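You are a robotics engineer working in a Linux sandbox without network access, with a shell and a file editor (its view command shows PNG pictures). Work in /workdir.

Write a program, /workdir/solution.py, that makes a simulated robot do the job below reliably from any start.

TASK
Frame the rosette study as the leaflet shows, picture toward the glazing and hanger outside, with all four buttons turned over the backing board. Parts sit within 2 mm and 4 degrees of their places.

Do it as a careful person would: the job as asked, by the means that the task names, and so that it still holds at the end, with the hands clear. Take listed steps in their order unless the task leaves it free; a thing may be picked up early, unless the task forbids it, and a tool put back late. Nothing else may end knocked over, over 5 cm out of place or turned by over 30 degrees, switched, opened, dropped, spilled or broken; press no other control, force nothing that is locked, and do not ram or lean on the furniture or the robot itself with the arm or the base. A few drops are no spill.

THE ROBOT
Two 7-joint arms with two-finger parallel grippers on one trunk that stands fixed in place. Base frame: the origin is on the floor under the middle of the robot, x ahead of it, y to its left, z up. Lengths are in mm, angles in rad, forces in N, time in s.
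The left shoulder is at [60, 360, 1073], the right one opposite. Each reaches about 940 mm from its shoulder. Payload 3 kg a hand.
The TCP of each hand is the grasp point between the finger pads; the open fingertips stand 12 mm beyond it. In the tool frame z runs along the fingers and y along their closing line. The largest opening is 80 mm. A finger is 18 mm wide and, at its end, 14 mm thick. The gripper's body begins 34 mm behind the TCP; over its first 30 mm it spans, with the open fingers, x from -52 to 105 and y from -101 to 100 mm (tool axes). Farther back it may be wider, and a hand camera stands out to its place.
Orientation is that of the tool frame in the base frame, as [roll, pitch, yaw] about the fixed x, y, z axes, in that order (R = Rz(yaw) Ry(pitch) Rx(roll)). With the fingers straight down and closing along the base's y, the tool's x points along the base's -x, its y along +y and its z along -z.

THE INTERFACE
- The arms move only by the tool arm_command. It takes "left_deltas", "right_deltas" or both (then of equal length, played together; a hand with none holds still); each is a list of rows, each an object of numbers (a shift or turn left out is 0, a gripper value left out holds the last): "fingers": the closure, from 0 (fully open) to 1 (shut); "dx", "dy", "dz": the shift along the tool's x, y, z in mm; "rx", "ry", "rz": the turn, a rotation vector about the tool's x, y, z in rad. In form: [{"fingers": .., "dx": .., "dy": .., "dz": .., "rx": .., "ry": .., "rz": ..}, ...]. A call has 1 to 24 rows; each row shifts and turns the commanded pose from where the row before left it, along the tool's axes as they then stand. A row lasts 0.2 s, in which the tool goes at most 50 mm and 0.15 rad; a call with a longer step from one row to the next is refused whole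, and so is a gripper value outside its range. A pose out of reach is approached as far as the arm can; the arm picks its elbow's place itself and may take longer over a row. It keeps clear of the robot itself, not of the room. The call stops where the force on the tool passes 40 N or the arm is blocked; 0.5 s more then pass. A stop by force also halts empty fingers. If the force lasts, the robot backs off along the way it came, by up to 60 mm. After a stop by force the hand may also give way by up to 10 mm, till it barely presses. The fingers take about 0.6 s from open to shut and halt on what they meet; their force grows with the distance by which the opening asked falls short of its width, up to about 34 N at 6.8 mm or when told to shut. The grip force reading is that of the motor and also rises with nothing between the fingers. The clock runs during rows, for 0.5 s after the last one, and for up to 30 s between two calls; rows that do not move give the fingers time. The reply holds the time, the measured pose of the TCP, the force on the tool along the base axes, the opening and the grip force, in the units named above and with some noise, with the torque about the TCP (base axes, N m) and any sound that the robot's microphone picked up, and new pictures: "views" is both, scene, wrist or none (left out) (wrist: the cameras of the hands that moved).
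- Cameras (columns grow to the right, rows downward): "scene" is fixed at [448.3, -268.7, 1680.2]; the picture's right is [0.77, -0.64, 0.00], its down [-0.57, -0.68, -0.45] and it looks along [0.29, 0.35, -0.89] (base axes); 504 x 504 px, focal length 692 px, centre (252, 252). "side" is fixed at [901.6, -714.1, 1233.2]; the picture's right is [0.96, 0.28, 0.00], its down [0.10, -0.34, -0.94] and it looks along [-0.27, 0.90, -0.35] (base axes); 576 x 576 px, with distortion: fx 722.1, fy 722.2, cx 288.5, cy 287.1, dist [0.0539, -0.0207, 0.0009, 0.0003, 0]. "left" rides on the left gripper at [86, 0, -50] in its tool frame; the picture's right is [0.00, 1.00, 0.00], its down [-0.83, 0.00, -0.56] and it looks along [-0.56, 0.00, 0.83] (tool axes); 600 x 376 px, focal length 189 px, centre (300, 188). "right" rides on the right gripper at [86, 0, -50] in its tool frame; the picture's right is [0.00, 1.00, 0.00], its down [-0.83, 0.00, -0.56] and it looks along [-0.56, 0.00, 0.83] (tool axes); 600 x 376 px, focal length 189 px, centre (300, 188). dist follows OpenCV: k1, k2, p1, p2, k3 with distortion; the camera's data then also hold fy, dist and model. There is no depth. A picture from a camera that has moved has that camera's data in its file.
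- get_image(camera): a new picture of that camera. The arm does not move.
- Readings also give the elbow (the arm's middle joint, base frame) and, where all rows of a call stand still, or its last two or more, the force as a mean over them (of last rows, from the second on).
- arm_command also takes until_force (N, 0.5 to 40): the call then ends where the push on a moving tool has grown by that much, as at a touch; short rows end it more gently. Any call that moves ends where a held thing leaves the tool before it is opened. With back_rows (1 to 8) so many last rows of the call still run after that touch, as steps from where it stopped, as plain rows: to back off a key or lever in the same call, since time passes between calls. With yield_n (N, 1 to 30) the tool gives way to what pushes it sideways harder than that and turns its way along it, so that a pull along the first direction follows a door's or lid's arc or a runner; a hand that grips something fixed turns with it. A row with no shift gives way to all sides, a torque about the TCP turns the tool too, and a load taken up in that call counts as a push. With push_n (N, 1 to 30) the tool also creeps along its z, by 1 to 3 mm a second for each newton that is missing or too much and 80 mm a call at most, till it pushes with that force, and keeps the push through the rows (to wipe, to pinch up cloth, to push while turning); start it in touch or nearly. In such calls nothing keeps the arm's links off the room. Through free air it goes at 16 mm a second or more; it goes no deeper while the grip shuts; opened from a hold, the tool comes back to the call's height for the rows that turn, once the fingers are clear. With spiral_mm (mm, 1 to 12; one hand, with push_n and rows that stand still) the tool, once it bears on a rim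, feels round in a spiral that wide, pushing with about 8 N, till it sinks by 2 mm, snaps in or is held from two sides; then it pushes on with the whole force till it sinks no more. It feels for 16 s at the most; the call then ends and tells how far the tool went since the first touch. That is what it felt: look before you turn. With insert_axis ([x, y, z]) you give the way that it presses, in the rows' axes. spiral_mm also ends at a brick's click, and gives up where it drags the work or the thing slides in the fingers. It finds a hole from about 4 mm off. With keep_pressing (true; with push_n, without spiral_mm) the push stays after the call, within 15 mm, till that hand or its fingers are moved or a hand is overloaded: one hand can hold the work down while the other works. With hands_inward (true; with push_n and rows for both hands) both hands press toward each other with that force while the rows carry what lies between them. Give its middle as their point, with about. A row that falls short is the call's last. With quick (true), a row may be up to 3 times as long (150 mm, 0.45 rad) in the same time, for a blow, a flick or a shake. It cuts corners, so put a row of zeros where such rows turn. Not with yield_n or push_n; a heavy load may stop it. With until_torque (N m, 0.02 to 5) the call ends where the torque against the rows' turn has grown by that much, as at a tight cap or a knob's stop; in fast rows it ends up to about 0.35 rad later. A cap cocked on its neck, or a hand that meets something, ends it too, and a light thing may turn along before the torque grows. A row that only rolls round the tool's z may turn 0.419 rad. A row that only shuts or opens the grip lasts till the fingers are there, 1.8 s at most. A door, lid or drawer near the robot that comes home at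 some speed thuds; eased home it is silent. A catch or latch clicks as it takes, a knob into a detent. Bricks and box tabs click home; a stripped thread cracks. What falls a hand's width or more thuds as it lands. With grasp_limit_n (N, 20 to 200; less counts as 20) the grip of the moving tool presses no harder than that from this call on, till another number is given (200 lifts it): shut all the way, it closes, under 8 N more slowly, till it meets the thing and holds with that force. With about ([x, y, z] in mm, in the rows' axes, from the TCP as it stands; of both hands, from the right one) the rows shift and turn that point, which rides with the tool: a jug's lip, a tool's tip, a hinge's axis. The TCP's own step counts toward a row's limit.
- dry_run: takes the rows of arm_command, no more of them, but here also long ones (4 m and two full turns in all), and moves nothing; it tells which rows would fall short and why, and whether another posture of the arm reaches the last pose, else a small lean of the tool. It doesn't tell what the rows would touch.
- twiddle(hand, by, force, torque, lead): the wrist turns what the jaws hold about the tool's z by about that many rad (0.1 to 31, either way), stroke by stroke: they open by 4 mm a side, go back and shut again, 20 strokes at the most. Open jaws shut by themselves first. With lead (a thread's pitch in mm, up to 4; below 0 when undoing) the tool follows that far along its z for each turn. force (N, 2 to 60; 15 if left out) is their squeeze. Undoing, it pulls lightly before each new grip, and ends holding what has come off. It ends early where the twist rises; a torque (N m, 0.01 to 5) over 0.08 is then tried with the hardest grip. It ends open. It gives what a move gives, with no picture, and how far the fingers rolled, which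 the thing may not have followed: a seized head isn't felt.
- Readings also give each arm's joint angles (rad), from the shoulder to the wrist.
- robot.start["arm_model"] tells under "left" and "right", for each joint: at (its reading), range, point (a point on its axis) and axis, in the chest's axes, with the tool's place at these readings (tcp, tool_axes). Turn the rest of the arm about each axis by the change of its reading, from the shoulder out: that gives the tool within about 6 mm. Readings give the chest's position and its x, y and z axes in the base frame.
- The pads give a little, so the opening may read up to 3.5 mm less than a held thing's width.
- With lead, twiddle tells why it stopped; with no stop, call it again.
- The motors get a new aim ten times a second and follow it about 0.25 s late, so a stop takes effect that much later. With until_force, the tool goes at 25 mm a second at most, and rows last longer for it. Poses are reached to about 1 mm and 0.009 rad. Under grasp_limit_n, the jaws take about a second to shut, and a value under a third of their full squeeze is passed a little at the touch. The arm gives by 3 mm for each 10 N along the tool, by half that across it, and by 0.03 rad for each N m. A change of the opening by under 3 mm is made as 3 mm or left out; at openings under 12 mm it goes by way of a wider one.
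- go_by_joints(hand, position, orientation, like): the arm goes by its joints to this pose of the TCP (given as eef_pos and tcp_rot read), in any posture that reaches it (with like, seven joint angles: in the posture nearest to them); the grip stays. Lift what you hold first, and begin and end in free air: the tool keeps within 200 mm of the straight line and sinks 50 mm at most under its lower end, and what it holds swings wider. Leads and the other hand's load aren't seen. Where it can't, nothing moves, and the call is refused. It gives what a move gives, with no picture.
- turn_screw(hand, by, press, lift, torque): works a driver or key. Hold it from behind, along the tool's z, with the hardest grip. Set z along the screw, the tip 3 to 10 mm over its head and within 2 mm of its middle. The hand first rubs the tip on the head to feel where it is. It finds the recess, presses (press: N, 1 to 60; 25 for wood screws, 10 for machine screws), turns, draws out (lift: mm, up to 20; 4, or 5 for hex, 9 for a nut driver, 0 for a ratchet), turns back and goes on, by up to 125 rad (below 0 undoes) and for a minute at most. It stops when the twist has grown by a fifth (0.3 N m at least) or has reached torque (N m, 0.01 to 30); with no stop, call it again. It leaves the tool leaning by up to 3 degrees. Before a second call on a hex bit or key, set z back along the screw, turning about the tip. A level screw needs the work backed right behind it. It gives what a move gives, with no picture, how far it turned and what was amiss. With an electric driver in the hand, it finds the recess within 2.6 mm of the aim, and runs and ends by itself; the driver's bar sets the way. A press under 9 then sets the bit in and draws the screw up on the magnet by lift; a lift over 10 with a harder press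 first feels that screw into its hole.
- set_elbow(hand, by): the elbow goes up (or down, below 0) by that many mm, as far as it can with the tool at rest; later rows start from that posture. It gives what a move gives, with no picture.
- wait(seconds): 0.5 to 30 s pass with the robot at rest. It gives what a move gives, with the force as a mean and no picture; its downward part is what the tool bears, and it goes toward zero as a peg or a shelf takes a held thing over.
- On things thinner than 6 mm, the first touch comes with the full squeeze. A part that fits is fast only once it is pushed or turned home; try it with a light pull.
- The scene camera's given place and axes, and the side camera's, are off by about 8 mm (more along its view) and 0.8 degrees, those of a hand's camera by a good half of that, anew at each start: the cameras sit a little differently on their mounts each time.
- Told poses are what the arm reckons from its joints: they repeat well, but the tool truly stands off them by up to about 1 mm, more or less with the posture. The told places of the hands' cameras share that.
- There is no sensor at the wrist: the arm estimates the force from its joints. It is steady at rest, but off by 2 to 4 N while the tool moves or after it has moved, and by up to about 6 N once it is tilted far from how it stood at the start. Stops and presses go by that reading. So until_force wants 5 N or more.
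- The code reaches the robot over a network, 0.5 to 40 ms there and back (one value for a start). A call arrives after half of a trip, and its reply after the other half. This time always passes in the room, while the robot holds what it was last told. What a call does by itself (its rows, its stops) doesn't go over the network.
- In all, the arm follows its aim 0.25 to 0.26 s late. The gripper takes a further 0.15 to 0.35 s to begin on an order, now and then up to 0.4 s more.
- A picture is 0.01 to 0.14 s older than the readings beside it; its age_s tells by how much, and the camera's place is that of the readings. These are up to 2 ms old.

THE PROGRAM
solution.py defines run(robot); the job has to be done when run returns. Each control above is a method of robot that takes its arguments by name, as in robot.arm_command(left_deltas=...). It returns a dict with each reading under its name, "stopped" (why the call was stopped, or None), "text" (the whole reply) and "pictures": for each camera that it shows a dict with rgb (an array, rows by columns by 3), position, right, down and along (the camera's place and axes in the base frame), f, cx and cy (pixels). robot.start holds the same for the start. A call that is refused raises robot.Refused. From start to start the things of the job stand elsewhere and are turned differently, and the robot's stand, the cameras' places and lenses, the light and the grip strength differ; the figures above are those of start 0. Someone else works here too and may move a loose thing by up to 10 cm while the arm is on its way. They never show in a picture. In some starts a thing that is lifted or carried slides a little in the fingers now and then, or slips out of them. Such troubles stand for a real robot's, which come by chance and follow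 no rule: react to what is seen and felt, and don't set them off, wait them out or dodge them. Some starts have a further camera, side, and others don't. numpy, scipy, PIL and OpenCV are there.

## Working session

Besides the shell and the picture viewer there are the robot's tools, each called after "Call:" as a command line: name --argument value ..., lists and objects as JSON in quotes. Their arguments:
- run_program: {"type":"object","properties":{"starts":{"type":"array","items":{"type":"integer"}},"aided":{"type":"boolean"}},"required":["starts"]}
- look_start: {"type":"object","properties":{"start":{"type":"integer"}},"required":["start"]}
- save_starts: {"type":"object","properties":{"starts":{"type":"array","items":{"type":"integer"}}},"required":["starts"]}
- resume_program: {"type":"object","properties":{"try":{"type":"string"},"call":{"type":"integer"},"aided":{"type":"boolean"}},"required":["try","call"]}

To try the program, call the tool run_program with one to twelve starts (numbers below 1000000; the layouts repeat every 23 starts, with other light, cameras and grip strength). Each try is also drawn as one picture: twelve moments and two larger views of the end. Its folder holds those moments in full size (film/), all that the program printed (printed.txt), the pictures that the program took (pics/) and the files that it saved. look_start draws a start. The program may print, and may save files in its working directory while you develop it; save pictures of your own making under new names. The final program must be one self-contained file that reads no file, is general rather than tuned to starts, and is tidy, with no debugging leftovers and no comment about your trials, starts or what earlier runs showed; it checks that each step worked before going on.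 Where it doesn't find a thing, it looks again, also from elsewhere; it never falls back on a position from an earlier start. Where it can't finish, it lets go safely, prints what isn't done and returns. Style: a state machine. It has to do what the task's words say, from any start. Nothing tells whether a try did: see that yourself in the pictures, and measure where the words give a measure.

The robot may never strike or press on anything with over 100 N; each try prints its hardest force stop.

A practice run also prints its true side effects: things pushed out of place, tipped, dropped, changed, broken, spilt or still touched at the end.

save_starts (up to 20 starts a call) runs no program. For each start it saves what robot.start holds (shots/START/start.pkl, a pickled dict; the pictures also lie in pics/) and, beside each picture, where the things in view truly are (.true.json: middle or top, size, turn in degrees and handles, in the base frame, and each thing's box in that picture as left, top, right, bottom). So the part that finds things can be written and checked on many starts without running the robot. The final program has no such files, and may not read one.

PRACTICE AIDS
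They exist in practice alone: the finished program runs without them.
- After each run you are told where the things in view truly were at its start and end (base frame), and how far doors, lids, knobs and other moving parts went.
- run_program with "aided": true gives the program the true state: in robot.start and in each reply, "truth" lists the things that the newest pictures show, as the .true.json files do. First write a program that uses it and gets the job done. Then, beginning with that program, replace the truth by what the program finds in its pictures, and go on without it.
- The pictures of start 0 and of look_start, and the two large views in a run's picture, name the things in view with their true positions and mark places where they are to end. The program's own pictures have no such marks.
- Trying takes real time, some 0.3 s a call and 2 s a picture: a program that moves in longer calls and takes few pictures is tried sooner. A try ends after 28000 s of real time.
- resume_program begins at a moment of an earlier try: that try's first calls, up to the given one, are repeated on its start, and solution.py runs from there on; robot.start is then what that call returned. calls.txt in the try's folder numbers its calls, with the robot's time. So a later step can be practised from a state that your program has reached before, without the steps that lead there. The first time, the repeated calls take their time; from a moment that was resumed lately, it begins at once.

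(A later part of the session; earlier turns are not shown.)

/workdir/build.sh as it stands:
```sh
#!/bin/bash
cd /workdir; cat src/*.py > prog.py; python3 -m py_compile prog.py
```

```bash
cd /workdir && ./build.sh; sed -n 1,620p prog.py
```

```text
"""Frame the rosette study: pane, mount, study and backing board, then the four buttons.

A hand takes each sheet from the rack by its top edge and stands it in the frame's rebate.  The fingers
open, the hand's camera checks how the sheet leans there, and it is lowered on one finger like a lid.
Each button is pinched by its fin, pressed down and twisted over the board.  A rack or frame that is
out of reach or hemmed in is first drawn aside, and the rack is put back at the end.

Lengths are in mm, angles in degrees, and poses are 4 x 4 matrices in the base frame.
"""
import itertools
from collections import Counter
from contextlib import contextmanager, suppress
from dataclasses import dataclass, field, replace
from enum import Enum, auto

import cv2
import numpy as np
from scipy.optimize import least_squares
from scipy.spatial.transform import Rotation


# ---------------------------------------------------------------------------------------- geometry

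def shift(x=0.0, y=0.0, z=0.0):
    pose = np.eye(4)
    pose[:3, 3] = x, y, z
    return pose


def turn(x=0.0, y=0.0, z=0.0):
    """The turn by a rotation vector."""
    pose = np.eye(4)
    pose[:3, :3] = cv2.Rodrigues(np.radians([float(x), float(y), float(z)]))[0]
    return pose


def nudge(six):
    return shift(*six[:3]) @ turn(*six[3:6])


def inverse(pose):
    return np.linalg.inv(pose)


def apply(pose, points):
    return np.asarray(points, float) @ pose[:3, :3].T + pose[:3, 3]


def spot(pose):
    return pose[:3, 3]


def turn_of(pose):
    return np.degrees(Rotation.from_matrix(pose[:3, :3]).as_rotvec())


def heading(vector):
    return np.degrees(np.arctan2(vector[1], vector[0]))


def wrap(angle, period=360):
    return (angle + period / 2) % period - period / 2


def length(vectors):
    return np.linalg.norm(vectors, axis=-1)


def unit(vectors):
    return vectors / np.maximum(length(vectors), 1e-9)[..., None]


def apart(a, b, lever=100.0):
    """How far two poses differ, with their turn counted at the end of a lever."""
    return length(spot(a) - spot(b)) + lever * np.radians(length(turn_of(inverse(a) @ b)))


def grid(xs, ys, zs):
    return np.stack(np.meshgrid(xs, ys, zs, indexing="ij"), -1).reshape(-1, 3).astype(float)


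def rectangle(half_x, half_y, z):
    """The four sides (+x, +y, -x, -y) of a level rectangle, counter-clockwise."""
    corners = np.array([[half_x, -half_y, z], [half_x, half_y, z], [-half_x, half_y, z], [-half_x, -half_y, z]])
    return np.stack([corners, np.roll(corners, -1, 0)], 1).astype(float)


class Boxes:
    """A solid made of oriented boxes."""

    def __init__(self, centres, axes, halves):
        self.centres, self.axes, self.halves = centres, axes, halves

    @classmethod
    def of(cls, *spans):
        """Each span is (x from, x to, y from, y to, z from, z to)."""
        spans = np.array(spans, float).reshape(-1, 3, 2)
        return cls(spans.mean(2), np.tile(np.eye(3), (len(spans), 1, 1)), np.ptp(spans, axis=2) / 2)

    @classmethod
    def beam(cls, start, end, radius):
        z = unit(end - start)
        x = unit(np.cross(z, np.eye(3)[np.argmin(abs(z))]))
        halves = [[radius, radius, length(end - start) / 2 + radius / 2]]
        return cls((start + end)[None] / 2, np.stack([x, np.cross(z, x), z], 1)[None], np.array(halves))

    def __add__(self, other):
        return Boxes(np.vstack([self.centres, other.centres]), np.vstack([self.axes, other.axes]),
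                     np.vstack([self.halves, other.halves]))

    def at(self, pose):
        return Boxes(apply(pose, self.centres), pose[:3, :3] @ self.axes, self.halves)

    def grown(self, margin):
        return Boxes(self.centres, self.axes, self.halves + margin)

    def corners(self):
        local = grid((-1, 1), (-1, 1), (-1, 1))[None] * self.halves[:, None]
        return (self.centres[:, None] + local @ self.axes.transpose(0, 2, 1)).reshape(-1, 3)

    def gap(self, other, enough=100.0):
        """A lower bound of the distance to another solid (separating axes); negative where they overlap."""
        offsets = other.centres[None] - self.centres[:, None]
        i, j = np.nonzero(length(offsets) - length(self.halves)[:, None] - length(other.halves) < enough)
        if not len(i):
            return enough
        mine, theirs = self.axes[i].transpose(0, 2, 1), other.axes[j].transpose(0, 2, 1)
        crossed = unit(np.cross(mine[:, :, None], theirs[:, None]).reshape(-1, 9, 3) + 1e-6)
        lines = np.concatenate([mine, theirs, crossed], 1)
        gaps = (abs(lines @ offsets[i, j, :, None]) - abs(lines @ self.axes[i]) @ self.halves[i, :, None]
                - abs(lines @ other.axes[j]) @ other.halves[j, :, None])
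        return min(enough, gaps.max(1).min())

    def hides(self, eye, points):
        """Which points lie behind this solid as seen from the eye."""
        start = (eye - self.centres)[:, None] @ self.axes
        ray = (points - eye) @ self.axes + 1e-9
        halves = self.halves[:, None] - 0.2
        a, b = (-halves - start) / ray, (halves - start) / ray
        enter, leave = np.minimum(a, b).max(2), np.maximum(a, b).min(2)
        return ((enter < leave) & (enter > 0) & (enter < 1)).any(0)

    def outline(self, eye):
        """The longer edges that show from the eye: silhouettes, and creases between broad faces."""
        lines = []
        for centre, axes, half in zip(self.centres, self.axes, self.halves):
            seen_from = (eye - centre) @ axes
            for k in np.nonzero(half > 6)[0]:
                others = [(k + 1) % 3, (k + 2) % 3]
                for signs in itertools.product((-1, 1), repeat=2):
                    faces = np.sum(signs * seen_from[others] > half[others])
                    if faces == 1 or (faces == 2 and half[others].min() > 5):
                        middle = centre + axes[:, others] @ (signs * half[others])
                        lines.append([middle - axes[:, k] * half[k], middle + axes[:, k] * half[k]])
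        return np.array(lines).reshape(-1, 2, 3)


NOTHING = Boxes.of()


# ------------------------------------------------------------------------------------------ things

TABLE_Z = 760.0
TABLE = Boxes.of((0, 2000, -1500, 1500, 0, TABLE_Z))


@dataclass(frozen=True)
class Sheet:
    """Axes of a sheet: x along its long side, y up as it stands in the rack, z out of its front.

    Its marked face, with the picture or the hanger, is 1 for the front and -1 for the rear.
    """
    name: str
    thickness: float
    colour: str
    slot: float
    lean: float
    border: float = 0.0
    marked_face: int = 0

    def solid(self):
        x, y, z, b = SHEET_X, SHEET_Y, self.thickness / 2, self.border
        if not b:
            return Boxes.of((-x, x, -y, y, -z, z))
        return Boxes.of((-x, x, y - b, y, -z, z), (-x, x, -y, b - y, -z, z),
                        (x - b, x, -y, y, -z, z), (-x, b - x, -y, y, -z, z))

    def edges(self, eye):
        """The edges of the face toward the eye, and those of the other face that show."""
        outward = np.array([eye[0], eye[1], -eye[0], -eye[1]])
        lines = []
        for inset in {0, self.border}:
            sides = rectangle(SHEET_X - inset, SHEET_Y - inset, np.sign(eye[2]) * self.thickness / 2)
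            lines += [sides, sides[(outward + inset > [SHEET_X, SHEET_Y] * 2) != bool(inset)] * [1, 1, -1]]
        return np.vstack(lines)

    def racked(self):
        """Its pose in the rack's axes."""
        return shift(0, self.slot, RACK_FLOOR) @ turn(x=90 - self.lean) @ shift(y=SHEET_Y)

    def oriented(self, view, pose, last):
        """Of the four poses with the same outline, one that shows the marks rightly and has turned least."""
        def likelihood(twin):
            patch = apply(twin, grid(range(-24, 25, 4), range(22, 39, 2), [0]))
            _, green, blue = sample(view.rgb, view.project(patch)).T + 4
            faces_eye = self.marked_face * apply(inverse(twin), spot(view.pose))[2] > 0
            return faces_eye * np.sign(np.log(green / blue).std() - 0.07) + 0.2 * np.sum(twin[:3, :3] * last[:3, :3])

        return max((pose @ turn(x=over) @ turn(z=around) for over in (0, 180) for around in (0, 180)), key=likelihood)

    def margin_spots(self):
        """Points along the plain margin of both faces."""
        faces = (-self.thickness / 2, self.thickness / 2)
        return np.vstack([grid(range(-66, 67, 12), (-46, 46), faces), grid((-68, 68), range(-36, 37, 12), faces)])


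SHEET_X, SHEET_Y = 75.0, 53.0
PANE = Sheet("glazing pane", 2.0, "clear", slot=-62, lean=2.7)
MOUNT = Sheet("window mount", 2.5, "blue", slot=-26, lean=4.6, border=17)
STUDY = Sheet("rosette study", 1.8, "pale", slot=10, lean=2.8, marked_face=1)
BACKING = Sheet("backing board", 3.0, "brown", slot=46, lean=2.7, marked_face=-1)
SHEETS = (PANE, MOUNT, STUDY, BACKING)

RACK_FLOOR, RACK_BLOCK_X, RACK_BLOCK_TOP = 8.0, 40.0, 33.0
RACK_BLOCKS = grid((-RACK_BLOCK_X, RACK_BLOCK_X), (-73, -44, -8, 28, 62), [RACK_BLOCK_TOP])
FRAME_X, FRAME_Y, FRAME_HEIGHT = 102.0, 80.0, 18.0
REBATE_X, REBATE_Y, REBATE_DEPTH, LEDGE = 76.0, 54.0, 10.7, 6.0
BUTTONS = [turn(z=90 * k) @ shift(x=(88, 66)[k % 2]) @ turn(z=90) for k in range(4)]
BUTTON_SPOTS = grid((7, 12, 17), (-1.5, 1.5), [2.5])
FIN = Boxes.of((6.5, 20, -1.5, 1.5, 0, 10.5))
FIN_RADIUS, BUTTON_TURN = 13.0, 90.0


class Thing:
    """Something that stands on the table.  Its pose is None until it has been seen."""
    name = ""
    height = TABLE_Z
    symmetry = 360
    pose = None

    def solid(self):
        raise NotImplementedError

    def likely_poses(self, view, around, radius):
        raise NotImplementedError

    def patches(self):
        """Pairs of a colour and the points that have it."""
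        raise NotImplementedError

    def edges(self, eye):
        """The edges to fit, and for each whether it is known to be darker on its left."""
        lines = self.solid().outline(eye)
        return lines, np.zeros(len(lines), bool)

    def placed(self):
        return NOTHING if self.pose is None else self.solid().at(self.pose)

    def levelled(self, pose):
        return shift(*spot(pose)[:2], self.height) @ turn(z=heading(pose[:, 0]))

    def unflipped(self, pose, like=None):
        """Of the poses that look the same, the one nearest to another (its present one, if none is given)."""
        like = next(known for known in (like, self.pose, pose) if known is not None)
        return min((pose @ turn(z=yaw) for yaw in range(0, 360, self.symmetry)), key=lambda twin: apart(twin, like))

    @contextmanager
    def supposed_at(self, pose):
        actual, self.pose = self.pose, pose
        try:
            yield
        finally:
            self.pose = actual


class Frame(Thing):
    """The frame, face down; its origin is the middle of its back."""
    name = "picture frame"
    height = TABLE_Z + FRAME_HEIGHT
    symmetry = 180
    half_size, handle_width = (FRAME_X, FRAME_Y), 3.0

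    def __init__(self):
        self.sheets, self.way_round = [], None
        self.turned = [0.0] * 4

    @contextmanager
    def supposed_with(self, sheet):
        self.sheets.append(sheet)
        try:
            yield
        finally:
            self.sheets.pop()

    def depth(self):
        """What is left of the rebate's depth."""
        return REBATE_DEPTH - sum(sheet.thickness for sheet in self.sheets)

    def solid(self):
        spans = []
        for x, y, top in ((REBATE_X + 0.8, REBATE_Y + 0.8, 0), (REBATE_X - LEDGE, REBATE_Y - LEDGE, -REBATE_DEPTH)):
            for side in (-1, 1):
                spans.append((side * x, side * FRAME_X, -FRAME_Y, FRAME_Y, -FRAME_HEIGHT, top))
                spans.append((-FRAME_X, FRAME_X, side * y, side * FRAME_Y, -FRAME_HEIGHT, top))
        return sum((FIN.at(pose) for pose in self.button_poses()), Boxes.of(*spans))

    def likely_poses(self, view, around, radius):
        return poses_by_colour(self, view, around, radius, cell=3.0)

    def edges(self, eye):
        outward = np.array([eye[0], eye[1], -eye[0], -eye[1]])
        slope = (outward - [REBATE_X, REBATE_Y] * 2) / eye[2]
        flanks = outward > [FRAME_X, FRAME_Y] * 2
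        rims = rectangle(FRAME_X - 0.2, FRAME_Y - 0.2, 0)
        walls = rectangle(REBATE_X + 0.1, REBATE_Y + 0.1, -0.8)
        shaded = np.vstack([walls[slope * self.depth() < -1.0], rims[flanks, ::-1],
                            rectangle(FRAME_X - 0.2, FRAME_Y - 0.2, -FRAME_HEIGHT)[flanks]])
        plain = [rims[~flanks], walls[slope * self.depth() > 1.0]] + [self.button_edges(eye)] * 3
        if MOUNT not in self.sheets:
            plain.append(rectangle(REBATE_X - LEDGE + 0.5, REBATE_Y - LEDGE + 0.5, -FRAME_HEIGHT)[slope < -0.1])
        lines = np.vstack([shaded] + plain)
        return lines, np.arange(len(lines)) < len(shaded)

    def button_edges(self, eye):
        lines = []
        for pose, side in itertools.product(self.button_poses(), (-1, 1)):
            z = 1.5 if side * apply(inverse(pose), eye)[1] > 4.5 else 2.6
            lines.append(apply(pose, [[-3, side * 4.7, z], [19, side * 3.85, z]]))
        return np.array(lines)

    def patches(self):
        rim = np.vstack([grid((-90, -70, -50, -35, 35, 50, 70, 90), (-68, 68), [0]),
                         grid((-90, 90), (-50, -35, 35, 50), [0])])
        return [("dark", rim), ("brass", np.vstack([apply(pose, BUTTON_SPOTS) for pose in self.button_poses()]))]

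    def shows_top_sheet(self, view):
        """Whether the rebate has the colour of the sheet that went in last."""
        points = apply(self.pose, grid(range(-60, 61, 12), (-44, 44), [-self.depth()]))
        right = view.has_colour(points[view.shows(points, self.placed())], self.sheets[-1].colour)
        return right.sum() > 0.7 * len(right)

    def button_poses(self):
        return [button @ turn(z=angle) for button, angle in zip(BUTTONS, self.turned)]

    def read_buttons(self, view):
        """Correct the angles of buttons that plainly point elsewhere; tells whether there are any."""
        before, angles = list(self.turned), np.arange(-40, 140, 2)
        for index, button in enumerate(BUTTONS):
            arc = np.array([spot(self.pose @ button @ turn(z=angle) @ shift(17, 0, 2.5)) for angle in angles])
            tips = arc + [0, 0, 6]
            brass = view.has_colour(arc, "brass") & view.has_colour(tips, "brass")
            if view.shows(arc).all() and brass.any() and abs(np.median(angles[brass]) - before[index]) > 12:
                self.turned[index] = np.median(angles[brass])
        return self.turned != before

    def open_buttons(self):
        return [index for index, angle in enumerate(self.turned) if abs(angle - BUTTON_TURN) > 2]

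    def pinch(self, index, side, angle):
        """The tool's pose when it holds a button's fin at that angle; side is 0 or 180."""
        return BUTTONS[index] @ turn(z=angle) @ shift(FIN_RADIUS, 0, 16.5) @ turn(z=side) @ DOWN

    def handles(self):
        return [self.pinch(index, side, angle) for index, angle in enumerate(self.turned) for side in (0, 180)]


class Rack(Thing):
    """The rack; its y points to its back plate."""
    name = "framing rack"
    half_size, handle_width = (65, 82), 16.0

    def __init__(self):
        self.sheets = list(SHEETS)

    def body(self):
        cuts = [-82] + [sheet.slot + side * (sheet.thickness / 2 + 0.8) for sheet in SHEETS for side in (-1, 1)] + [76]
        blocks = [(x - 8, x + 8, near, far, RACK_FLOOR, RACK_BLOCK_TOP)
                  for x in (-RACK_BLOCK_X, RACK_BLOCK_X) for near, far in zip(cuts[::2], cuts[1::2])]
        return Boxes.of((-65, 65, -82, 82, 0, RACK_FLOOR), (-65, 65, 76, 82, 0, 75), *blocks)

    def solid(self):
        return sum((sheet.solid().at(sheet.racked()) for sheet in self.sheets), self.body())

    def likely_poses(self, view, around, radius):
        return poses_by_edges(self, view, around, radius, cell=4.0)

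    def landmarks(self):
        """Level edges along its x or y."""
        tops = [apply(sheet.racked(), [[-SHEET_X, SHEET_Y, 0], [SHEET_X, SHEET_Y, 0]]).round()
                for sheet in self.sheets]
        rows = [[[x + side, -82, RACK_BLOCK_TOP], [x + side, 0, RACK_BLOCK_TOP]]
                for x in (-RACK_BLOCK_X, RACK_BLOCK_X) for side in (-8, 8)]
        return np.array(tops * 2 + rows + [[[-65, 79, 75], [65, 79, 75]]] + list(rectangle(65, 82, 6)[[0, 2, 3]]))

    def patches(self):
        return [("brown", RACK_BLOCKS)] + [(sheet.colour, apply(sheet.racked(), sheet.margin_spots()))
                                           for sheet in self.sheets if sheet is not PANE]

    def handles(self):
        return [shift(*block) @ turn(z=90) @ DOWN @ turn(y=tilt) @ shift(z=1)
                for block in RACK_BLOCKS[RACK_BLOCKS[:, 1] < 0] for tilt in (0, -15, -30)]


class Fallen(Thing):
    """A sheet that is neither in the rack, the fingers nor the frame; its pose is None while there is none.

    Its beds are the lines on which its two long edges would come to rest.
    """
    sheet, beds = None, ()

    def solid(self):
        return self.sheet.solid()

    def twins(self):
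        """Its pose and, if its faces are alike, the same turned over."""
        return [self.pose] + [self.pose @ turn(x=180)] * (not self.sheet.marked_face)


class Leaflet(Thing):
    """The leaflet on its easel; its origin is the middle of its foot, and it leans along y."""
    name = "leaflet"
    BOARD = shift(z=1) @ turn(x=60)

    def solid(self):
        return Boxes.of((-211, 211, 3.5, 305, -2, 0)).at(self.BOARD)

    def likely_poses(self, view, around, radius):
        return poses_by_colour(self, view, around, radius, cell=10.0)

    def patches(self):
        paper = np.vstack([grid(range(-195, 196, 26), (16, 157, 240), [0]), grid((-100, 0), (50, 110), [0])])
        drawings = np.vstack([grid((125, 150, 175), (55, 70, 85), [0]), grid((35, 50, 65), [70], [0])])
        table = grid(range(-195, 196, 26), [-16], [0])
        return [("pale", apply(self.BOARD, paper)), ("brown", apply(self.BOARD, drawings)), ("brown", table)]


# ------------------------------------------------------------------------------------------ vision

EDGE_FLOOR = 0.035
FOUND, GONE = 0.55, 0.4
DEPTH_STEPS = np.array([-16, -8, 0, 8, 16])


class View:
    """A picture, its camera's pose with the doubt in it, and the parts of the robot that stand in its way."""
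    CHANNELS = np.array([[1 / 3, 1 / 3, 1 / 3], [1.2, -1.2, 0], [0, 0.9, -0.9]], np.float32)

    def __init__(self, camera, picture, mounting, blockers):
        self.camera, self.blockers = camera, blockers
        self.rgb = cv2.GaussianBlur(np.asarray(picture["rgb"], np.float32), (0, 0), 0.5)
        self.tones = self.rgb @ self.CHANNELS.T
        self.told = shift(*picture["position"])
        axes = np.column_stack([picture["right"], picture["down"], picture["along"]])
        self.told[:3, :3] = Rotation.from_matrix(axes).as_matrix()
        self.focal = picture["f"]
        self.centre = np.array([picture["cx"], picture["cy"]]) - 0.5
        self.mount(mounting)

    def mount(self, mounting):
        """The mounting tells how the camera truly sits; it is None where that isn't known."""
        self.pose, self.doubt = (self.told, 1.0) if mounting is None else (self.told @ mounting, 0.02)

    def pixels(self, local):
        """The pixels of points given in the camera's axes."""
        return self.centre + self.focal * local[..., :2] / np.maximum(local[..., 2:], 1.0)

    def project(self, points):
        return self.pixels(apply(inverse(self.pose), points))

    def on_level(self, pixels, z):
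        """Where the rays of pixels meet a level plane; far away for those that miss it."""
        rays = np.column_stack([(pixels - self.centre) / self.focal, np.ones(len(pixels))]) @ self.pose[:3, :3].T
        reach = (z - self.pose[2, 3]) / (rays[:, 2] + 1e-9)
        return spot(self.pose)[:2] + rays[:, :2] * np.where(reach > 0, reach, 1e6)[:, None]

    def shows(self, points, solid=NOTHING):
        pixels = self.project(points)
        inside = ((pixels > 4) & (pixels < np.array(self.rgb.shape[1::-1]) - [5, 14])).all(1)
        return inside & ~(self.blockers + solid).hides(spot(self.pose), points)

    def has_colour(self, points, colour):
        return self.is_colour(sample(self.rgb, self.project(points)), colour)

    def is_colour(self, rgb, colour):
        red, green, blue = np.moveaxis(rgb, -1, 0) + 4
        level = np.median(self.tones[::6, ::6, 0])
        if colour == "clear":
            return red < 1.14 * green
        if colour == "blue":
            return blue > 1.12 * red
        if colour == "pale":
            return (red < 1.35 * blue) & (blue < 1.25 * red) & (green > 0.55 * level)
        if colour in ("brown", "wood"):
            return red > (1.25 if colour == "brown" else 1.6) * blue
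        if colour == "brass":
            return green > 1.85 * blue
        return (green < 1.3 * level) & (green < 1.33 * blue) & (red > 1.05 * green)

    def profiles(self, pixels, along, offsets):
        """The steps of tone across edges, relative to the brightness there: (edge, offset, channel)."""
        across = along[:, ::-1] * [1, -1]
        reach = np.arange(offsets[0] - 0.5, offsets[-1] + 0.6, 0.5)
        where = (pixels[:, None, None] + reach[:, None, None] * across[:, None, None]
                 + np.arange(-2, 3)[:, None] * along[:, None, None])
        tones = sample(self.tones, where).mean(2)
        return (tones[:, 2:] - tones[:, :-2]) / (tones[..., :1].mean(1, keepdims=True) + 15), across

    def edge_pixels(self):
        """All edge pixels and their directions."""
        tones = cv2.GaussianBlur(self.tones, (0, 0), 0.7)
        level = cv2.blur(tones[..., 0], (7, 7))[..., None] + 15
        gx, gy = (cv2.Sobel(tones, cv2.CV_32F, *order) / 8 / level for order in ((1, 0), (0, 1)))
        xx, yy, xy = (cv2.blur((a * b).sum(2), (3, 3)) for a, b in ((gx, gx), (gy, gy), (gx, gy)))
        angle = 0.5 * np.arctan2(2 * xy, xx - yy)
        strength = 1000 * np.sqrt((gx ** 2 + gy ** 2).sum(2))
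        ridges = cv2.Canny((strength * np.cos(angle)).astype(np.int16), (strength * np.sin(angle)).astype(np.int16),
                           20, 40, L2gradient=True)
        rows, columns = np.nonzero(ridges)
        angle = angle[rows, columns]
        return np.column_stack([columns, rows]).astype(float), np.column_stack([-np.sin(angle), np.cos(angle)])


def sample(image, pixels):
    count = pixels.size // 2
    block = np.resize(np.clip(pixels, -10, 5000).astype(np.float32), (count // 256 + 1, 256, 2))
    values = cv2.remap(image, block, None, cv2.INTER_CUBIC, borderMode=cv2.BORDER_REPLICATE)
    return values.reshape(-1, 3)[:count].reshape(pixels.shape[:-1] + (3,))


class Trace:
    """Points along those edges of one model that one view shows."""

    def __init__(self, view, pose, lines, shaded, hidden_by, spacing=5.0):
        counts = np.maximum(length(lines[:, 1] - lines[:, 0]) // spacing, 2).astype(int) - 1
        line = np.repeat(np.arange(len(lines)), counts)
        share = ((np.cumsum(counts)[line] - np.arange(len(line))) / (counts[line] + 1))[:, None]
        points = lines[line, 0] * (1 - share) + lines[line, 1] * share
        shown = view.shows(apply(pose, points), hidden_by)
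        self.view, self.points, self.line = view, points[shown], line[shown]
        self.directions = unit(lines[:, 1] - lines[:, 0])[self.line]
        self.shaded = shaded[self.line]

    def steps(self, local, offsets):
        """The points' pixels for a pose in the camera's axes, the steps of tone there, and the normals."""
        pixels = self.view.pixels(apply(local, self.points))
        along = unit(self.view.pixels(apply(local, self.points + self.directions)) - pixels)
        return (pixels, *self.view.profiles(pixels, along, offsets))

    def match(self, local, reach):
        """Find the likeliest edge within reach pixels of each point."""
        offsets = np.arange(-reach - 0.5, reach + 0.6, 0.5)
        pixels, steps, self.across = self.steps(local, offsets)
        strength = np.where(self.shaded[:, None] & (steps[..., 0] > 0), 0, length(steps))
        before, peak, after = strength[:, :-2], strength[:, 1:-1], strength[:, 2:]
        merit = np.sqrt(np.minimum(peak, 0.25)) * np.exp(-(offsets[1:-1] / reach) ** 2)
        merit *= (peak >= before) & (peak > after) & (peak > EDGE_FLOOR)
        best = np.arange(len(pixels)), merit.argmax(1)
        bend = np.minimum(before[best] - 2 * peak[best] + after[best], -1e-6)
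        self.miss = offsets[1:-1][best[1]] + np.clip(0.25 * (before[best] - after[best]) / bend, -0.3, 0.3)
        self.found = pixels + self.miss[:, None] * self.across
        pixels_per_mm = self.view.focal / apply(local, self.points)[:, 2]
        self.weight = np.minimum(peak[best] / 0.1, 1) * (merit[best] > 0) * 2 / (1 + pixels_per_mm ** 2)

    def misses(self, local):
        return ((self.view.pixels(apply(local, self.points)) - self.found) * self.across).sum(1)

    def hits(self, local, tolerance):
        """From 0 to 1 for each point, how near it lies to an edge."""
        self.match(local, np.ceil(tolerance))
        return (self.weight > 0) * np.maximum(0, 1 - (self.miss / tolerance) ** 2)


def fit(traces, local_poses, spread, reaches):
    """The parameters, zero give or take spread, for which local_poses lays each trace on its picture's edges."""
    spread = np.asarray(spread, float)
    scaled = np.zeros(len(spread))

    def misses(values):
        return np.concatenate([trace.misses(pose) for trace, pose in zip(traces, local_poses(values * spread))])

    for reach in reaches:
        for trace, pose in zip(traces, local_poses(scaled * spread)):
            trace.match(pose, reach)
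        miss = misses(scaled)
        slopes = np.column_stack([(misses(scaled + step) - miss) / 0.01 for step in 0.01 * np.eye(len(spread))])
        change = np.zeros(len(spread))
        for _ in range(5):
            weight = np.concatenate([trace.weight for trace in traces])
            weight = weight / (1 + ((miss + slopes @ change) / (0.25 * reach)) ** 2)
            change = -np.linalg.solve((slopes.T * weight) @ slopes + np.eye(len(spread)),
                                      (slopes.T * weight) @ miss + scaled)
        scaled += change
    return scaled * spread


def trace_thing(thing, view, pose, others):
    lines, shaded = thing.edges(apply(inverse(pose), spot(view.pose)))
    return Trace(view, pose, lines, shaded, thing.solid().at(pose) + others)


def trace_sheet(sheet, view, pose, others):
    lines = sheet.edges(apply(inverse(pose), spot(view.pose)))
    return Trace(view, pose, lines, np.zeros(len(lines), bool), others, spacing=3)


def agreement(thing, view, pose, others, tolerance=1.8, unseen=0.0):
    """From 0 to 1, how well the picture's edges and colours bear out the thing; unseen counts for hidden parts."""
    trace = trace_thing(thing, view, pose, others)
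    hits = trace.hits(inverse(view.pose) @ pose, tolerance)
    lengthwise = abs(trace.directions[:, 0]) > 0.7
    edges = [(hits[part].sum() + 4 * unseen) / (part.sum() + 4) for part in (lengthwise, ~lengthwise)]
    hidden_by = thing.solid().at(pose) + others
    shares = []
    for colour, points in thing.patches():
        points = apply(pose, points)
        right = view.has_colour(points[view.shows(points, hidden_by)], colour)
        shares.append((right.sum() + 1 + unseen) / (len(right) + 2))
    return np.sqrt(np.prod(edges)) * min(1.0, 0.15 + np.mean(shares))
```

```bash
cd /workdir && sed -n 620,1145p prog.py
```

```text
def refine(thing, view, pose, others, stages=((8, 5), (3, 2, 1.5))):
    """Fit a thing that stands near the pose; gives the agreement and the pose in which it appears."""
    spread = (20, 20, *view.doubt * np.array([4, 0.3, 0.3]), 10)
    for reaches in stages:
        local = inverse(view.pose) @ pose
        pose = pose @ nudge(fit([trace_thing(thing, view, pose, others)], lambda p: [local @ nudge(p)], spread, reaches))
    return agreement(thing, view, pose, others), pose


def polish(thing, view, pose, others):
    """Fit again from all around the pose, in case one edge has been taken for its neighbour."""
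    return best_of(refine(thing, view, pose @ shift(*step), others, [(3, 2, 1.5, 1.5)])
                   for step in grid((0, -3, 3), (0, -3, 3), [0]))


def best_of(results):
    return max(results, key=lambda result: result[0])


def poses_by_edges(thing, view, around, radius, cell):
    """Poses at which many of the thing's landmarks lie on edges that run the same way."""
    pixels, along = view.edge_pixels()
    lines = thing.landmarks()
    levels = {}
    for z in set(lines[:, 0, 2]):
        places = view.on_level(pixels, thing.height + z)
        levels[z] = places - around[:2], unit(view.on_level(pixels + 0.2 * along, thing.height + z) - places)
    inner = int(radius / cell)
    outer = inner + int(abs(lines[..., :2]).max() / cell) + 2
    peaks = []
    for yaw in range(0, thing.symmetry, 3):
        axes = turn(z=yaw)[:2, :2]
        marks, votes = {}, 0
        for start, end in lines:
            axis, z = int(abs(end[1] - start[1]) > 1), start[2]
            if (axis, z) not in marks:
                places, ways = levels[z]
                cells = np.rint(places[abs(ways @ axes[:, 1 - axis]) < 0.2] @ axes / cell)
                cells = cells[(abs(cells) <= outer).all(1)].astype(int) + outer
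                mark = np.zeros((2 * outer + 1,) * 2, np.float32)
                mark[cells[:, 1], cells[:, 0]] = 1
                marks[axis, z] = (cv2.dilate(mark, np.ones((3, 3))) + cv2.dilate(mark, np.ones((3, 1) if axis else (1, 3))))
            span = int(length(end - start) / cell) | 1
            sums = cv2.boxFilter(marks[axis, z], -1, (1, span) if axis else (span, 1), normalize=False)
            x, y = np.rint((start + end)[:2] / 2 / cell).astype(int) + outer
            votes = votes + sums[y - inner:y + inner + 1, x - inner:x + inner + 1]
        for _ in range(4):
            _, top, _, (x, y) = cv2.minMaxLoc(votes)
            peaks.append((top, yaw, around[:2] + axes @ [x - inner, y - inner] * cell))
            cv2.circle(votes, (x, y), 5, 0, -1)
    return distinct_poses(thing, peaks)


def poses_by_colour(thing, view, around, radius, cell):
    """Poses at which many of the thing's patches have their colours."""
    inner = int(radius / cell)
    outer = inner + int(max(length(points[:, :2]).max() for _, points in thing.patches()) / cell) + 1
    steps = np.arange(-outer, outer + 1) * cell
    marks, peaks = {}, []
    for colour, points in thing.patches():
        for z in set(points[:, 2].round()):
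            level = grid(around[0] + steps, around[1] + steps, [thing.height + z])
            marks[colour, z] = (view.shows(level) * (view.has_colour(level, colour) - 0.7)).reshape(len(steps), -1)
    for yaw in range(0, thing.symmetry, 4):
        votes = 0
        for colour, points in thing.patches():
            cells = np.rint(apply(turn(z=yaw), points)[:, :2] / cell).astype(int) + outer
            for (x, y), z in zip(cells, points[:, 2].round()):
                votes = votes + marks[colour, z][x - inner:x + inner + 1, y - inner:y + inner + 1]
        _, top, _, (y, x) = cv2.minMaxLoc(votes)
        peaks.append((top, yaw, around[:2] + np.array([x - inner, y - inner]) * cell))
    return distinct_poses(thing, peaks)[:4]


def distinct_poses(thing, peaks, count=24):
    """The best of (votes, yaw, place), without near twins."""
    kept = []
    for _, yaw, place in sorted(peaks, key=lambda peak: -peak[0]):
        if len(kept) < count and all(length(place - p) > 18 or 8 < abs(yaw - y) < thing.symmetry - 8 for y, p in kept):
            kept.append((yaw, place))
    return [shift(*place, thing.height) @ turn(z=yaw) for yaw, place in kept]


def search(thing, view, around, radius, others):
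    """Look for a thing anywhere within the radius; gives the agreement and the pose."""
    poses = [shift(*nearer * unit(spot(view.pose) - spot(pose))) @ pose
             for pose in thing.likely_poses(view, around, radius) for nearer in set(np.rint(view.doubt * DEPTH_STEPS))]
    poses.sort(key=lambda pose: -agreement(thing, view, pose, others, tolerance=4))
    return best_of(refine(thing, view, pose, others) for pose in poses[:6])


def find_sheet(sheet, view, guesses, others):
    """Fit a sheet whose foot is as high as in one of the guesses; gives how well its edges show, and its pose."""
    def share(pose, tolerance):
        hits = trace_sheet(sheet, view, pose, others).hits(inverse(view.pose) @ pose, tolerance)
        return hits.sum() / (len(hits) + 10)

    def fitted(pose):
        foot = shift(*apply(pose, [0, -SHEET_Y, 0])) @ turn(z=heading(pose[:, 0]))
        local, rest = inverse(view.pose) @ foot, inverse(foot) @ pose
        change = fit([trace_sheet(sheet, view, pose, others)], lambda p: [local @ nudge(p) @ rest],
                     (2, 2, 0.2, 3, 0.1, 1.5), (6, 4, 3, 2, 1.5))
        pose = foot @ nudge(change) @ rest
        return share(pose, 1.2), pose

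    _, rough = best_of(map(fitted, sorted(guesses, key=lambda pose: -share(pose, 6))[:12]))
    return best_of(fitted(rough @ shift(*step)) for step in grid((0, -2.5, 2.5), [0], [0]))


class SheetRating:
    """Rates many poses of a sheet at once by how near its outline runs to edges and how plain its margin is."""
    WAYS = 12
    OUTLINE = np.vstack([np.linspace(*side, 7, endpoint=False) for side in rectangle(SHEET_X, SHEET_Y, 0)])

    def __init__(self, sheet, view):
        pixels, along = view.edge_pixels()
        ways, distances = self.way_of(along), []
        for way in range(self.WAYS):
            blank = np.ones(view.rgb.shape[:2], np.uint8)
            blank[tuple(pixels[abs(wrap(ways - way, self.WAYS)) <= 1].astype(int).T[::-1])] = 0
            distances.append(cv2.distanceTransform(blank, cv2.DIST_L2, 3))
        self.view, self.distances = view, np.array(distances)
        self.plain = view.is_colour(view.rgb, sheet.colour) * np.minimum(0.3 + self.distances.min(0) / 6, 1)

    def way_of(self, along):
        return np.rint(np.arctan2(along[..., 1], along[..., 0]) / np.pi * self.WAYS).astype(int) % self.WAYS

    def __call__(self, poses, tolerance):
        local = inverse(self.view.pose) @ poses
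        points = np.vstack([self.OUTLINE, self.OUTLINE * [0.89, 0.84, 1]])
        outline, margin = np.split(self.view.pixels(points @ local[:, :3, :3].mT + local[:, None, :3, 3]), 2, 1)
        along = np.roll(outline, -1, 1) - outline
        pixels = np.rint([outline + along / 2, margin]).astype(int)
        kept = np.clip(pixels, 0, np.subtract(self.plain.shape[::-1], 1))
        (x, u), (y, v), (seen, margin_seen) = kept[..., 0], kept[..., 1], (kept == pixels).all(-1)
        near = seen / (1 + (self.distances[self.way_of(along), y, x] / tolerance) ** 2)
        return (near.mean(1) + 0.1) * ((margin_seen * self.plain[v, u]).mean(1) + 0.1)


def tumbled(sixes):
    """Poses from rows of a shift and a rotation vector."""
    poses = np.tile(np.eye(4), (len(sixes), 1, 1))
    poses[:, :3, 3], poses[:, :3, :3] = sixes[:, :3], Rotation.from_rotvec(sixes[:, 3:], degrees=True).as_matrix()
    return poses


def fallen_poses(sheet, views, last):
    """Likely poses of a sheet that has fallen from its last one: the best of a random search, bred for a while."""
    ratings, random = [SheetRating(sheet, view) for view in views], np.random.default_rng(0)

    def rated(poses, tolerance):
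        return np.prod([rating(poses, tolerance) for rating in ratings], 0)

    def scatter(count, *halves):
        return tumbled(random.triangular(-1, 0, 1, (count, 6)) * halves)

    poses = (shift(*spot(last)) @ turn(z=heading(last[:, 0])) @ scatter(30000, 150, 170, 0, 0, 25, 80)
             @ scatter(30000, 0, 0, 0, 130, 0, 0))
    poses[:, 2, 3] = TABLE_Z + random.uniform(0, RACK_BLOCK_TOP, 30000) + abs(poses[:, 2, :2]) @ [SHEET_X, SHEET_Y]
    scores = rated(poses, 8)
    for count, stride in ((400, 24), (300, 18), (200, 14), (150, 10), (100, 8), (80, 6), (60, 5), (50, 3)):
        steps = scatter(80, *[stride] * 3, *[stride * 0.7] * 3)
        steps[0] = np.eye(4)
        brood = poses[np.argsort(-scores)[:count], None] @ steps
        scores = rated(brood.reshape(-1, 4, 4), 1.5 + stride / 5).reshape(count, -1)
        poses, scores = brood[range(count), scores.argmax(1)], scores.max(1)
    return poses[np.argsort(-scores)[:20]]


def fit_sheet(sheet, views, pose, others):
    """Fit a sheet freely to several views; gives how well its edges and colour show, and its pose."""
    for reaches in ((5, 3), (2, 1.5)):
        traces = [trace_sheet(sheet, view, pose, others) for view in views]
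        locals_ = [inverse(view.pose) @ pose for view in views]
        pose = pose @ nudge(fit(traces, lambda p: [local @ nudge(p) for local in locals_], [4] * 6, reaches))
    hits = np.concatenate([trace.hits(inverse(trace.view.pose) @ pose, 1.8) for trace in traces])
    lengthwise = np.concatenate([abs(trace.directions[:, 0]) > 0.7 for trace in traces])
    edges = np.sqrt(np.prod([hits[part].sum() / (part.sum() + 15) for part in (lengthwise, ~lengthwise)]))
    spots = apply(pose, sheet.margin_spots())
    right = np.concatenate([view.has_colour(spots[view.shows(spots, others)], sheet.colour) for view in views])
    return edges * min(1, 0.2 + right.sum() / (len(right) + 1)), pose


def camera_mounting(frame, views, poses, others):
    """How a hand's camera truly sits, and the frame's pose, from views that each gave a pose for the frame."""
    spread = np.array([5, 5, 8, 0.6, 0.6, 0.6, 10, 10, 3])
    corners = frame.solid().corners()[:32]

    def place(p):
        return frame.levelled(poses[0]) @ shift(*p[6:8]) @ turn(z=p[8])

    def local_poses(p):
        return [inverse(view.told @ nudge(p)) @ place(p) for view in views]

    def misses(p):
        pixels = [view.pixels(apply(local, corners)) - view.project(apply(pose, corners))
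                  for view, local, pose in zip(views, local_poses(p), poses)]
        return np.concatenate([np.ravel(pixels), p / spread])

    rough = least_squares(misses, np.zeros(9), loss="soft_l1").x
    for view in views:
        view.mount(nudge(rough))
    traces = [trace_thing(frame, view, place(rough), others) for view in views]
    fine = rough + fit(traces, lambda p: local_poses(rough + p), spread, (3, 2, 1.5, 1.5))
    for view in views:
        view.mount(nudge(fine))
    return nudge(fine), place(fine)


# -------------------------------------------------------------------------------------------- arms

DOWN = turn(y=180)
FULL_OPENING, PRESS_OPENING, PICK_OPENING, HANDLE_PLAY = 80.0, 60.0, 20.0, 14.0
FINGERTIP, UPPER_ARM, FOREARM = 12.4, 327.0, 393.0
ELBOW_UP = [0.0, -0.8, 0.0, 2.5, 0.0, 1.4, -0.8]
HAND = Boxes.of((-24, 24, -101, 101, -60, -34), (-34, 34, -103, 103, -110, -60), (-52, 0, -22, 22, -100, -36),
                (0, 100, -20, 20, -100, -42), (100, 118, -20, 20, -90, -52),
                (-75, 75, -75, 75, -165, -110), (-55, 55, -55, 55, -300, -165))
PALM = Boxes.of((-20, 20, -101, 101, -60, -36))
JAW_SWEEP = Boxes.of((-9, 9, -40, 40, -8, 12))
FAST, STEADY, GENTLE, CREEP = 200.0, 70.0, 30.0, 10.0
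ROW_TIME, ROW_TURN, MOST_ROWS = 0.2, 8.0, 24
TOUCH_FORCE, TOUCH_DEPTH = 6.0, 3.0
CLEARANCE = 20.0


class Trouble(Exception):
    """A step didn't work."""


def fingers(opening):
    spans = []
    for side in (-1, 1):
        face = side * opening / 2
        spans += [(-9, 9, face, face + side * 14, -8, 12), (-10, 10, face + side * 3, face + side * 20, -20, -8),
                  (-10, 10, face + side * 3, face + side * 27, -36, -20)]
    return Boxes.of(*spans)


def row(before, after):
    step = inverse(before) @ after
    return dict(zip(("dx", "dy", "dz", "rx", "ry", "rz"), [*spot(step).tolist(), *np.radians(turn_of(step)).tolist()]))


def rows_along(poses):
    return [row(before, after) for before, after in zip(poses, poses[1:])]


def straight(start, end, stride):
    """Poses along the straight way, at most one row apart."""
    way, swing = spot(end) - spot(start), turn_of(inverse(start) @ end)
    count = int(max(length(way) / stride, length(swing) / ROW_TURN) - 1e-6) + 1
    return [shift(*way * share) @ start @ turn(*swing * share) for share in np.arange(1, count + 1) / count]


class Arm:
    """One arm, with the pose that it was last told (aim) and the true mounting of its camera."""

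    def __init__(self, robot, side):
        self.robot, self.side, self.reply = robot, side, robot.start
        self.shoulder = np.add(robot.start["chest position"], robot.start["arm_model"][side]["point"][0])
        self.outward = np.sign(self.shoulder[1])
        self.parking = shift(*self.shoulder + [290, 170 * self.outward, 70]) @ turn(z=-50 * self.outward) @ DOWN
        self.aim = self.pose
        self.mounting = None
        self.load = NOTHING

    @property
    def pose(self):
        pose = shift(*self.reply[f"{self.side}_eef_pos"])
        pose[:3, :3] = Rotation.from_euler("xyz", self.reply[f"{self.side}_tcp_rot"]).as_matrix()
        return pose

    @property
    def opening(self):
        return self.reply[f"{self.side}_opening"]

    def blockers(self, camera):
        if camera == self.side:
            return (fingers(self.opening).grown(1.5) + PALM).at(self.pose)
        elbow, wrist = np.array(self.reply[f"{self.side}_elbow"]), apply(self.pose, [0, 0, -210])
        return ((fingers(self.opening) + HAND).at(self.pose)
                + Boxes.beam(self.shoulder, elbow, 75) + Boxes.beam(elbow, wrist, 75))

    def easy_yaw(self, place):
        """The hand's yaw over this place with the wrist in the middle of its range."""
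        return heading(place - self.shoulder) - 45 * self.outward

    def posture(self, pose):
        """A pose as place, lean about x and y, and the yaw by which the wrist gets there."""
        lean = unit(np.cross([0, 0, -1], pose[:3, 2])) * np.degrees(np.arccos(np.clip(-pose[2, 2], -1, 1)))
        middle = self.easy_yaw(spot(pose))
        return np.array([*spot(pose), *lean[:2], middle + wrap(heading(-(turn(*-lean) @ pose)[:, 0]) - middle)])

    def strain(self, pose):
        """0 for an easy pose, and 1 where the arm is nearly stretched or folded, or the wrist nearly at its end."""
        flange = apply(pose, [0, 0, -207]) - self.shoulder
        along = flange @ pose[:3, 2]
        across = length(flange - along * pose[:3, 2]) - 88
        stretch = np.hypot(along, across)
        at_wrist = np.arccos(min(1.0, (stretch ** 2 + FOREARM ** 2 - UPPER_ARM ** 2) / (2 * stretch * FOREARM)))
        bend = np.degrees(np.arctan2(across, along) - at_wrist)
        twist = abs(self.posture(pose)[5] - self.easy_yaw(spot(pose)))
        return max(0.0, (stretch - 605) / 100, (290 - stretch) / 90, (38 - bend) / 42, (twist - 100) / 52)

    def reaches(self, poses):
        poses = [poses[i] for i in np.unique(np.linspace(0, len(poses) - 1, MOST_ROWS).round().astype(int))]
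        rows = rows_along([self.aim] + poses)
        return "every row is in reach" in self.robot.dry_run(**{f"{self.side}_deltas": rows})["text"]

    def play(self, rows, **options):
        """Gives why the rows ended early, or None."""
        for first in range(0, len(rows), MOST_ROWS):
            self.reply = self.robot.arm_command(**{f"{self.side}_deltas": rows[first:first + MOST_ROWS]}, **options)
            if self.reply["stopped"] or "out of reach" in self.reply["text"]:
                self.aim = self.pose
                return self.reply["stopped"] or "out of reach"
        return None

    def follow(self, poses, speed=STEADY):
        way = [self.aim]
        for pose in poses:
            way += straight(way[-1], pose, speed * ROW_TIME)
        self.aim = way[-1]
        why = self.play(rows_along(way) + [{}])
        if why or apart(self.aim, self.pose) > 10:
            self.aim = self.pose
            raise Trouble(f"the {self.side} hand fell short: {why}")

    def trim(self):
        """Make up for what friction has left the tool short of its aim."""
        for _ in range(2):
            if apart(self.aim, self.pose) > 0.7:
                self.play([row(self.pose, self.aim), {}])

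    def touch(self, goal):
        """Creep toward the goal until the tool meets something; gives how far it stays short."""
        start = self.aim
        way = [start] + straight(start, goal, CREEP * ROW_TIME)
        stopped = self.play(rows_along(way), until_force=TOUCH_FORCE)
        back = unit(spot(start) - spot(goal))
        short = (spot(self.pose) - spot(goal)) @ back
        self.aim = shift(*back * short) @ goal if stopped else goal
        return short

    def feel(self, pose, way, leeway):
        """How far before this pose the tool meets something; a touch sooner than the leeway is tried again."""
        for _ in range(3):
            early = self.touch(shift(*TOUCH_DEPTH * way) @ pose) - TOUCH_DEPTH
            if early < leeway:
                break
        return early

    def wipe(self, goal):
        """Creep to the goal while pressing lightly on what the fingertips touch."""
        self.play(rows_along([self.aim] + straight(self.aim, goal, CREEP * ROW_TIME)), push_n=TOUCH_FORCE)
        self.aim = self.pose

    def set_opening(self, *openings):
        self.play([{"fingers": 1 - opening / FULL_OPENING} for opening in openings])

    def holds(self, width):
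        return max(0.5, width - 3.5) < self.opening < width + 2

    def grasp(self, width, what):
        self.set_opening(0)
        if not self.holds(width):
            raise Trouble(f"the fingers shut to {self.opening} mm, which isn't the {what}")

    def withdraw(self):
        """Let go of anything but a load, and back away from the table."""
        if self.load is NOTHING and self.opening < PICK_OPENING:
            self.set_opening(self.opening + HANDLE_PLAY)
        if self.pose[2, 3] < TABLE_Z + 190:
            self.follow([self.pose @ shift(z=-60)])

    def rise(self):
        """Go up over all things on the table, and in toward the shoulder if the arm is stretched."""
        out = (spot(self.aim) - self.shoulder)[:2]
        back = unit(out) * (np.clip(length(out), 380, 600) - length(out))
        up = max(0.0, self.parking[2, 3] - self.aim[2, 3])
        self.follow([shift(*back / 4, up / 2) @ self.aim, shift(*back, up) @ self.aim], FAST)

    def is_wound_up(self):
        return abs(self.reply[f"{self.side}_joint angles"][2]) > 1.8

    def unwind(self):
        """Go to the parking place by the joints, into the posture with the elbow up."""
        with suppress(Trouble):
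            self.rise()
        if self.pose[2, 3] < self.parking[2, 3] - 130:
            raise Trouble(f"the {self.side} hand can't rise")
        angles = Rotation.from_matrix(self.parking[:3, :3]).as_euler("xyz")
        self.reply = self.robot.go_by_joints(hand=self.side, position=spot(self.parking).tolist(),
                                             orientation=angles.tolist(), like=ELBOW_UP)
        self.aim = self.pose if self.reply["stopped"] else self.parking

    def routes(self, goal):
        """Ways to the goal, the lower first: straight or raised, turning on the way or last, or drawn inward."""
        start, end = self.posture(self.aim), self.posture(goal)
        corners = [[start, end]]
        detours = itertools.product((0, 20, 45, 90, 150, 230), (0, 25, 70, 160))
        for lift, back in sorted(detours, key=lambda detour: detour[0] + 1.5 * detour[1]):
            vias = np.array([start, end])
            vias[:, :2] += back * unit(self.shoulder[:2] - vias[:, :2])
            vias[:, 2] = max(vias[:, 2].max(), vias[:, 2].min() + lift)
            corners += [[start, *vias, end], [start, vias[0], np.r_[vias[1, :3], start[3:]], vias[1], end]]
        for points in corners:
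            postures = []
                count = int(max(length((b - a)[:3]) / (FAST * ROW_TIME), length((b - a)[3:]) / (0.95 * ROW_TURN))) + 1
                postures += list(np.linspace(a, b, count + 1)[1:])
            yield [shift(*p[:3]) @ turn(p[3], p[4]) @ turn(z=p[5]) @ DOWN for p in postures]

    def free_route(self, goal, obstacles):
        body = HAND + fingers(self.opening) + self.load
        margin = min(body.at(end).gap(obstacles, CLEARANCE) for end in (self.aim, goal)) - 2
        strain = max(self.strain(self.aim), self.strain(goal), 0.9) + 0.1
        for route in self.routes(goal):
            if all(body.at(pose).gap(obstacles, CLEARANCE) > margin and self.strain(pose) < strain for pose in route):
                if self.reaches(route):
                    return route
        return None

    def travel(self, goal, obstacles):
        """Go through free air, by way of a better posture if need be."""
        route = None if self.is_wound_up() else self.free_route(goal, obstacles)
        if not route:
            self.unwind()
            route = self.free_route(goal, obstacles)
        if not route:
            raise Trouble(f"the {self.side} hand has no free way")
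        self.follow(route, FAST)


# ------------------------------------------------------------------------------------------- scene

SEARCH_RADIUS = 130.0


class TableMap:
    """Where pictures have shown the bare table top, and where the floor or something lying on it."""
    CELL, ORIGIN, SHAPE = 10, np.array([100, -900]), (100, 160)

    def __init__(self):
        self.points = grid(*map(range, self.SHAPE), [0]) * self.CELL + [*self.ORIGIN, TABLE_Z]
        self.evidence = np.zeros(self.SHAPE)

    def add(self, view, solid):
        votes = view.shows(self.points, solid.grown(12)) * (view.has_colour(self.points, "wood") - 0.6)
        self.evidence += votes.reshape(self.SHAPE)

    def bare(self, points):
        cells = np.clip(np.rint((points[:, :2] - self.ORIGIN) / self.CELL).astype(int), 0, np.subtract(self.SHAPE, 1))
        return self.evidence[tuple(cells.T)] >= 0


class Scene:
    """What is known of the things on the table."""

    def __init__(self):
        self.frame, self.rack, self.leaflet = self.things = Frame(), Rack(), Leaflet()
        self.fallen, self.table = Fallen(), TableMap()

    def solid(self, without=None):
        return sum((thing.placed() for thing in (*self.things, self.fallen) if thing is not without), NOTHING)

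    def is_vacant(self, pose):
        """Whether a sheet in this pose is neither one of those in the rack nor a part of the leaflet."""
        nearest = min((length(spot(self.rack.pose @ sheet.racked()) - spot(pose)) for sheet in self.rack.sheets), default=99)
        return nearest > 12 and Boxes.of((-40, 40, -25, 25, 0, 0)).at(pose).gap(self.leaflet.placed()) > 5

    def resting_line(self, start, end):
        """The ends of an edge between these points once it has sunk onto what is under it."""
        points, ground = np.linspace(start, end, 21), np.full(21, TABLE_Z)
        under = self.solid(self.fallen).grown(1).at(shift(z=-1))
        for sunk in np.arange(points[:, 2].max() - TABLE_Z, 0, -1):
            probes = points - [0, 0, sunk]
            ground = np.where(under.hides(start + [0, 0, 1e5], probes), np.maximum(ground, probes[:, 2]), ground)
        slopes = np.outer(np.arange(-40, 41), np.linspace(-0.5, 0.5, 21))
        heights = min(slopes + (ground - slopes).max(1, keepdims=True), key=lambda line: line.mean() + 0.01 * np.ptp(line))
        return np.column_stack([points[:, :2], heights])[[0, -1]]

    def sighting(self, thing, view, hidden_by=NOTHING):
        """The agreement and the apparent pose of a thing that may have been moved since it was last seen."""
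        others = self.solid(thing) + hidden_by
        score, pose = polish(thing, view, thing.pose, others)
        if score < 0.85:
            _, rough = search(thing, view, spot(thing.pose), SEARCH_RADIUS, others)
            moved_score, moved_pose = polish(thing, view, thing.unflipped(rough), others)
            if moved_score > score + 0.02:
                return moved_score, moved_pose
        return score, pose

    def locate(self, thing, view, hidden_by=NOTHING):
        """Measure the thing; gives how far it is from where it was thought to be."""
        score, pose = self.sighting(thing, view, hidden_by)
        if score < FOUND:
            raise Trouble(f"the {thing.name} isn't in sight")
        moved, thing.pose = apart(thing.pose, pose), thing.levelled(pose)
        return moved

    def is_gone(self, thing, view):
        """Whether the view shows the thing's place without the thing."""
        _, pose = refine(thing, view, thing.pose, self.solid(thing))
        return agreement(thing, view, pose, self.solid(thing), unseen=1.0) < GONE

    def survey(self, thing, views, around, radius):
        """Search all views for the thing and take the pose on which they agree best; tells whether there is one."""
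        found = [search(thing, view, around, radius, self.solid(thing)) for view in views]

        def support(result):
            return result[0] / 10 + sum(score for score, pose in found
                                        if apart(thing.unflipped(pose, result[1]), result[1]) < 50)

        sure = [result for result in found if result[0] > FOUND]
        if sure:
            thing.pose = thing.levelled(thing.unflipped(max(sure, key=support)[1]))
        return bool(sure)


# ------------------------------------------------------------------------------------------- plans

GRIP_ASIDE, GRIP_DEPTH = 42.0, 8.0
STAND_LEAN, OPEN_LEAN, FOOT_GAP = 20.0, 42.5, 1.2
```

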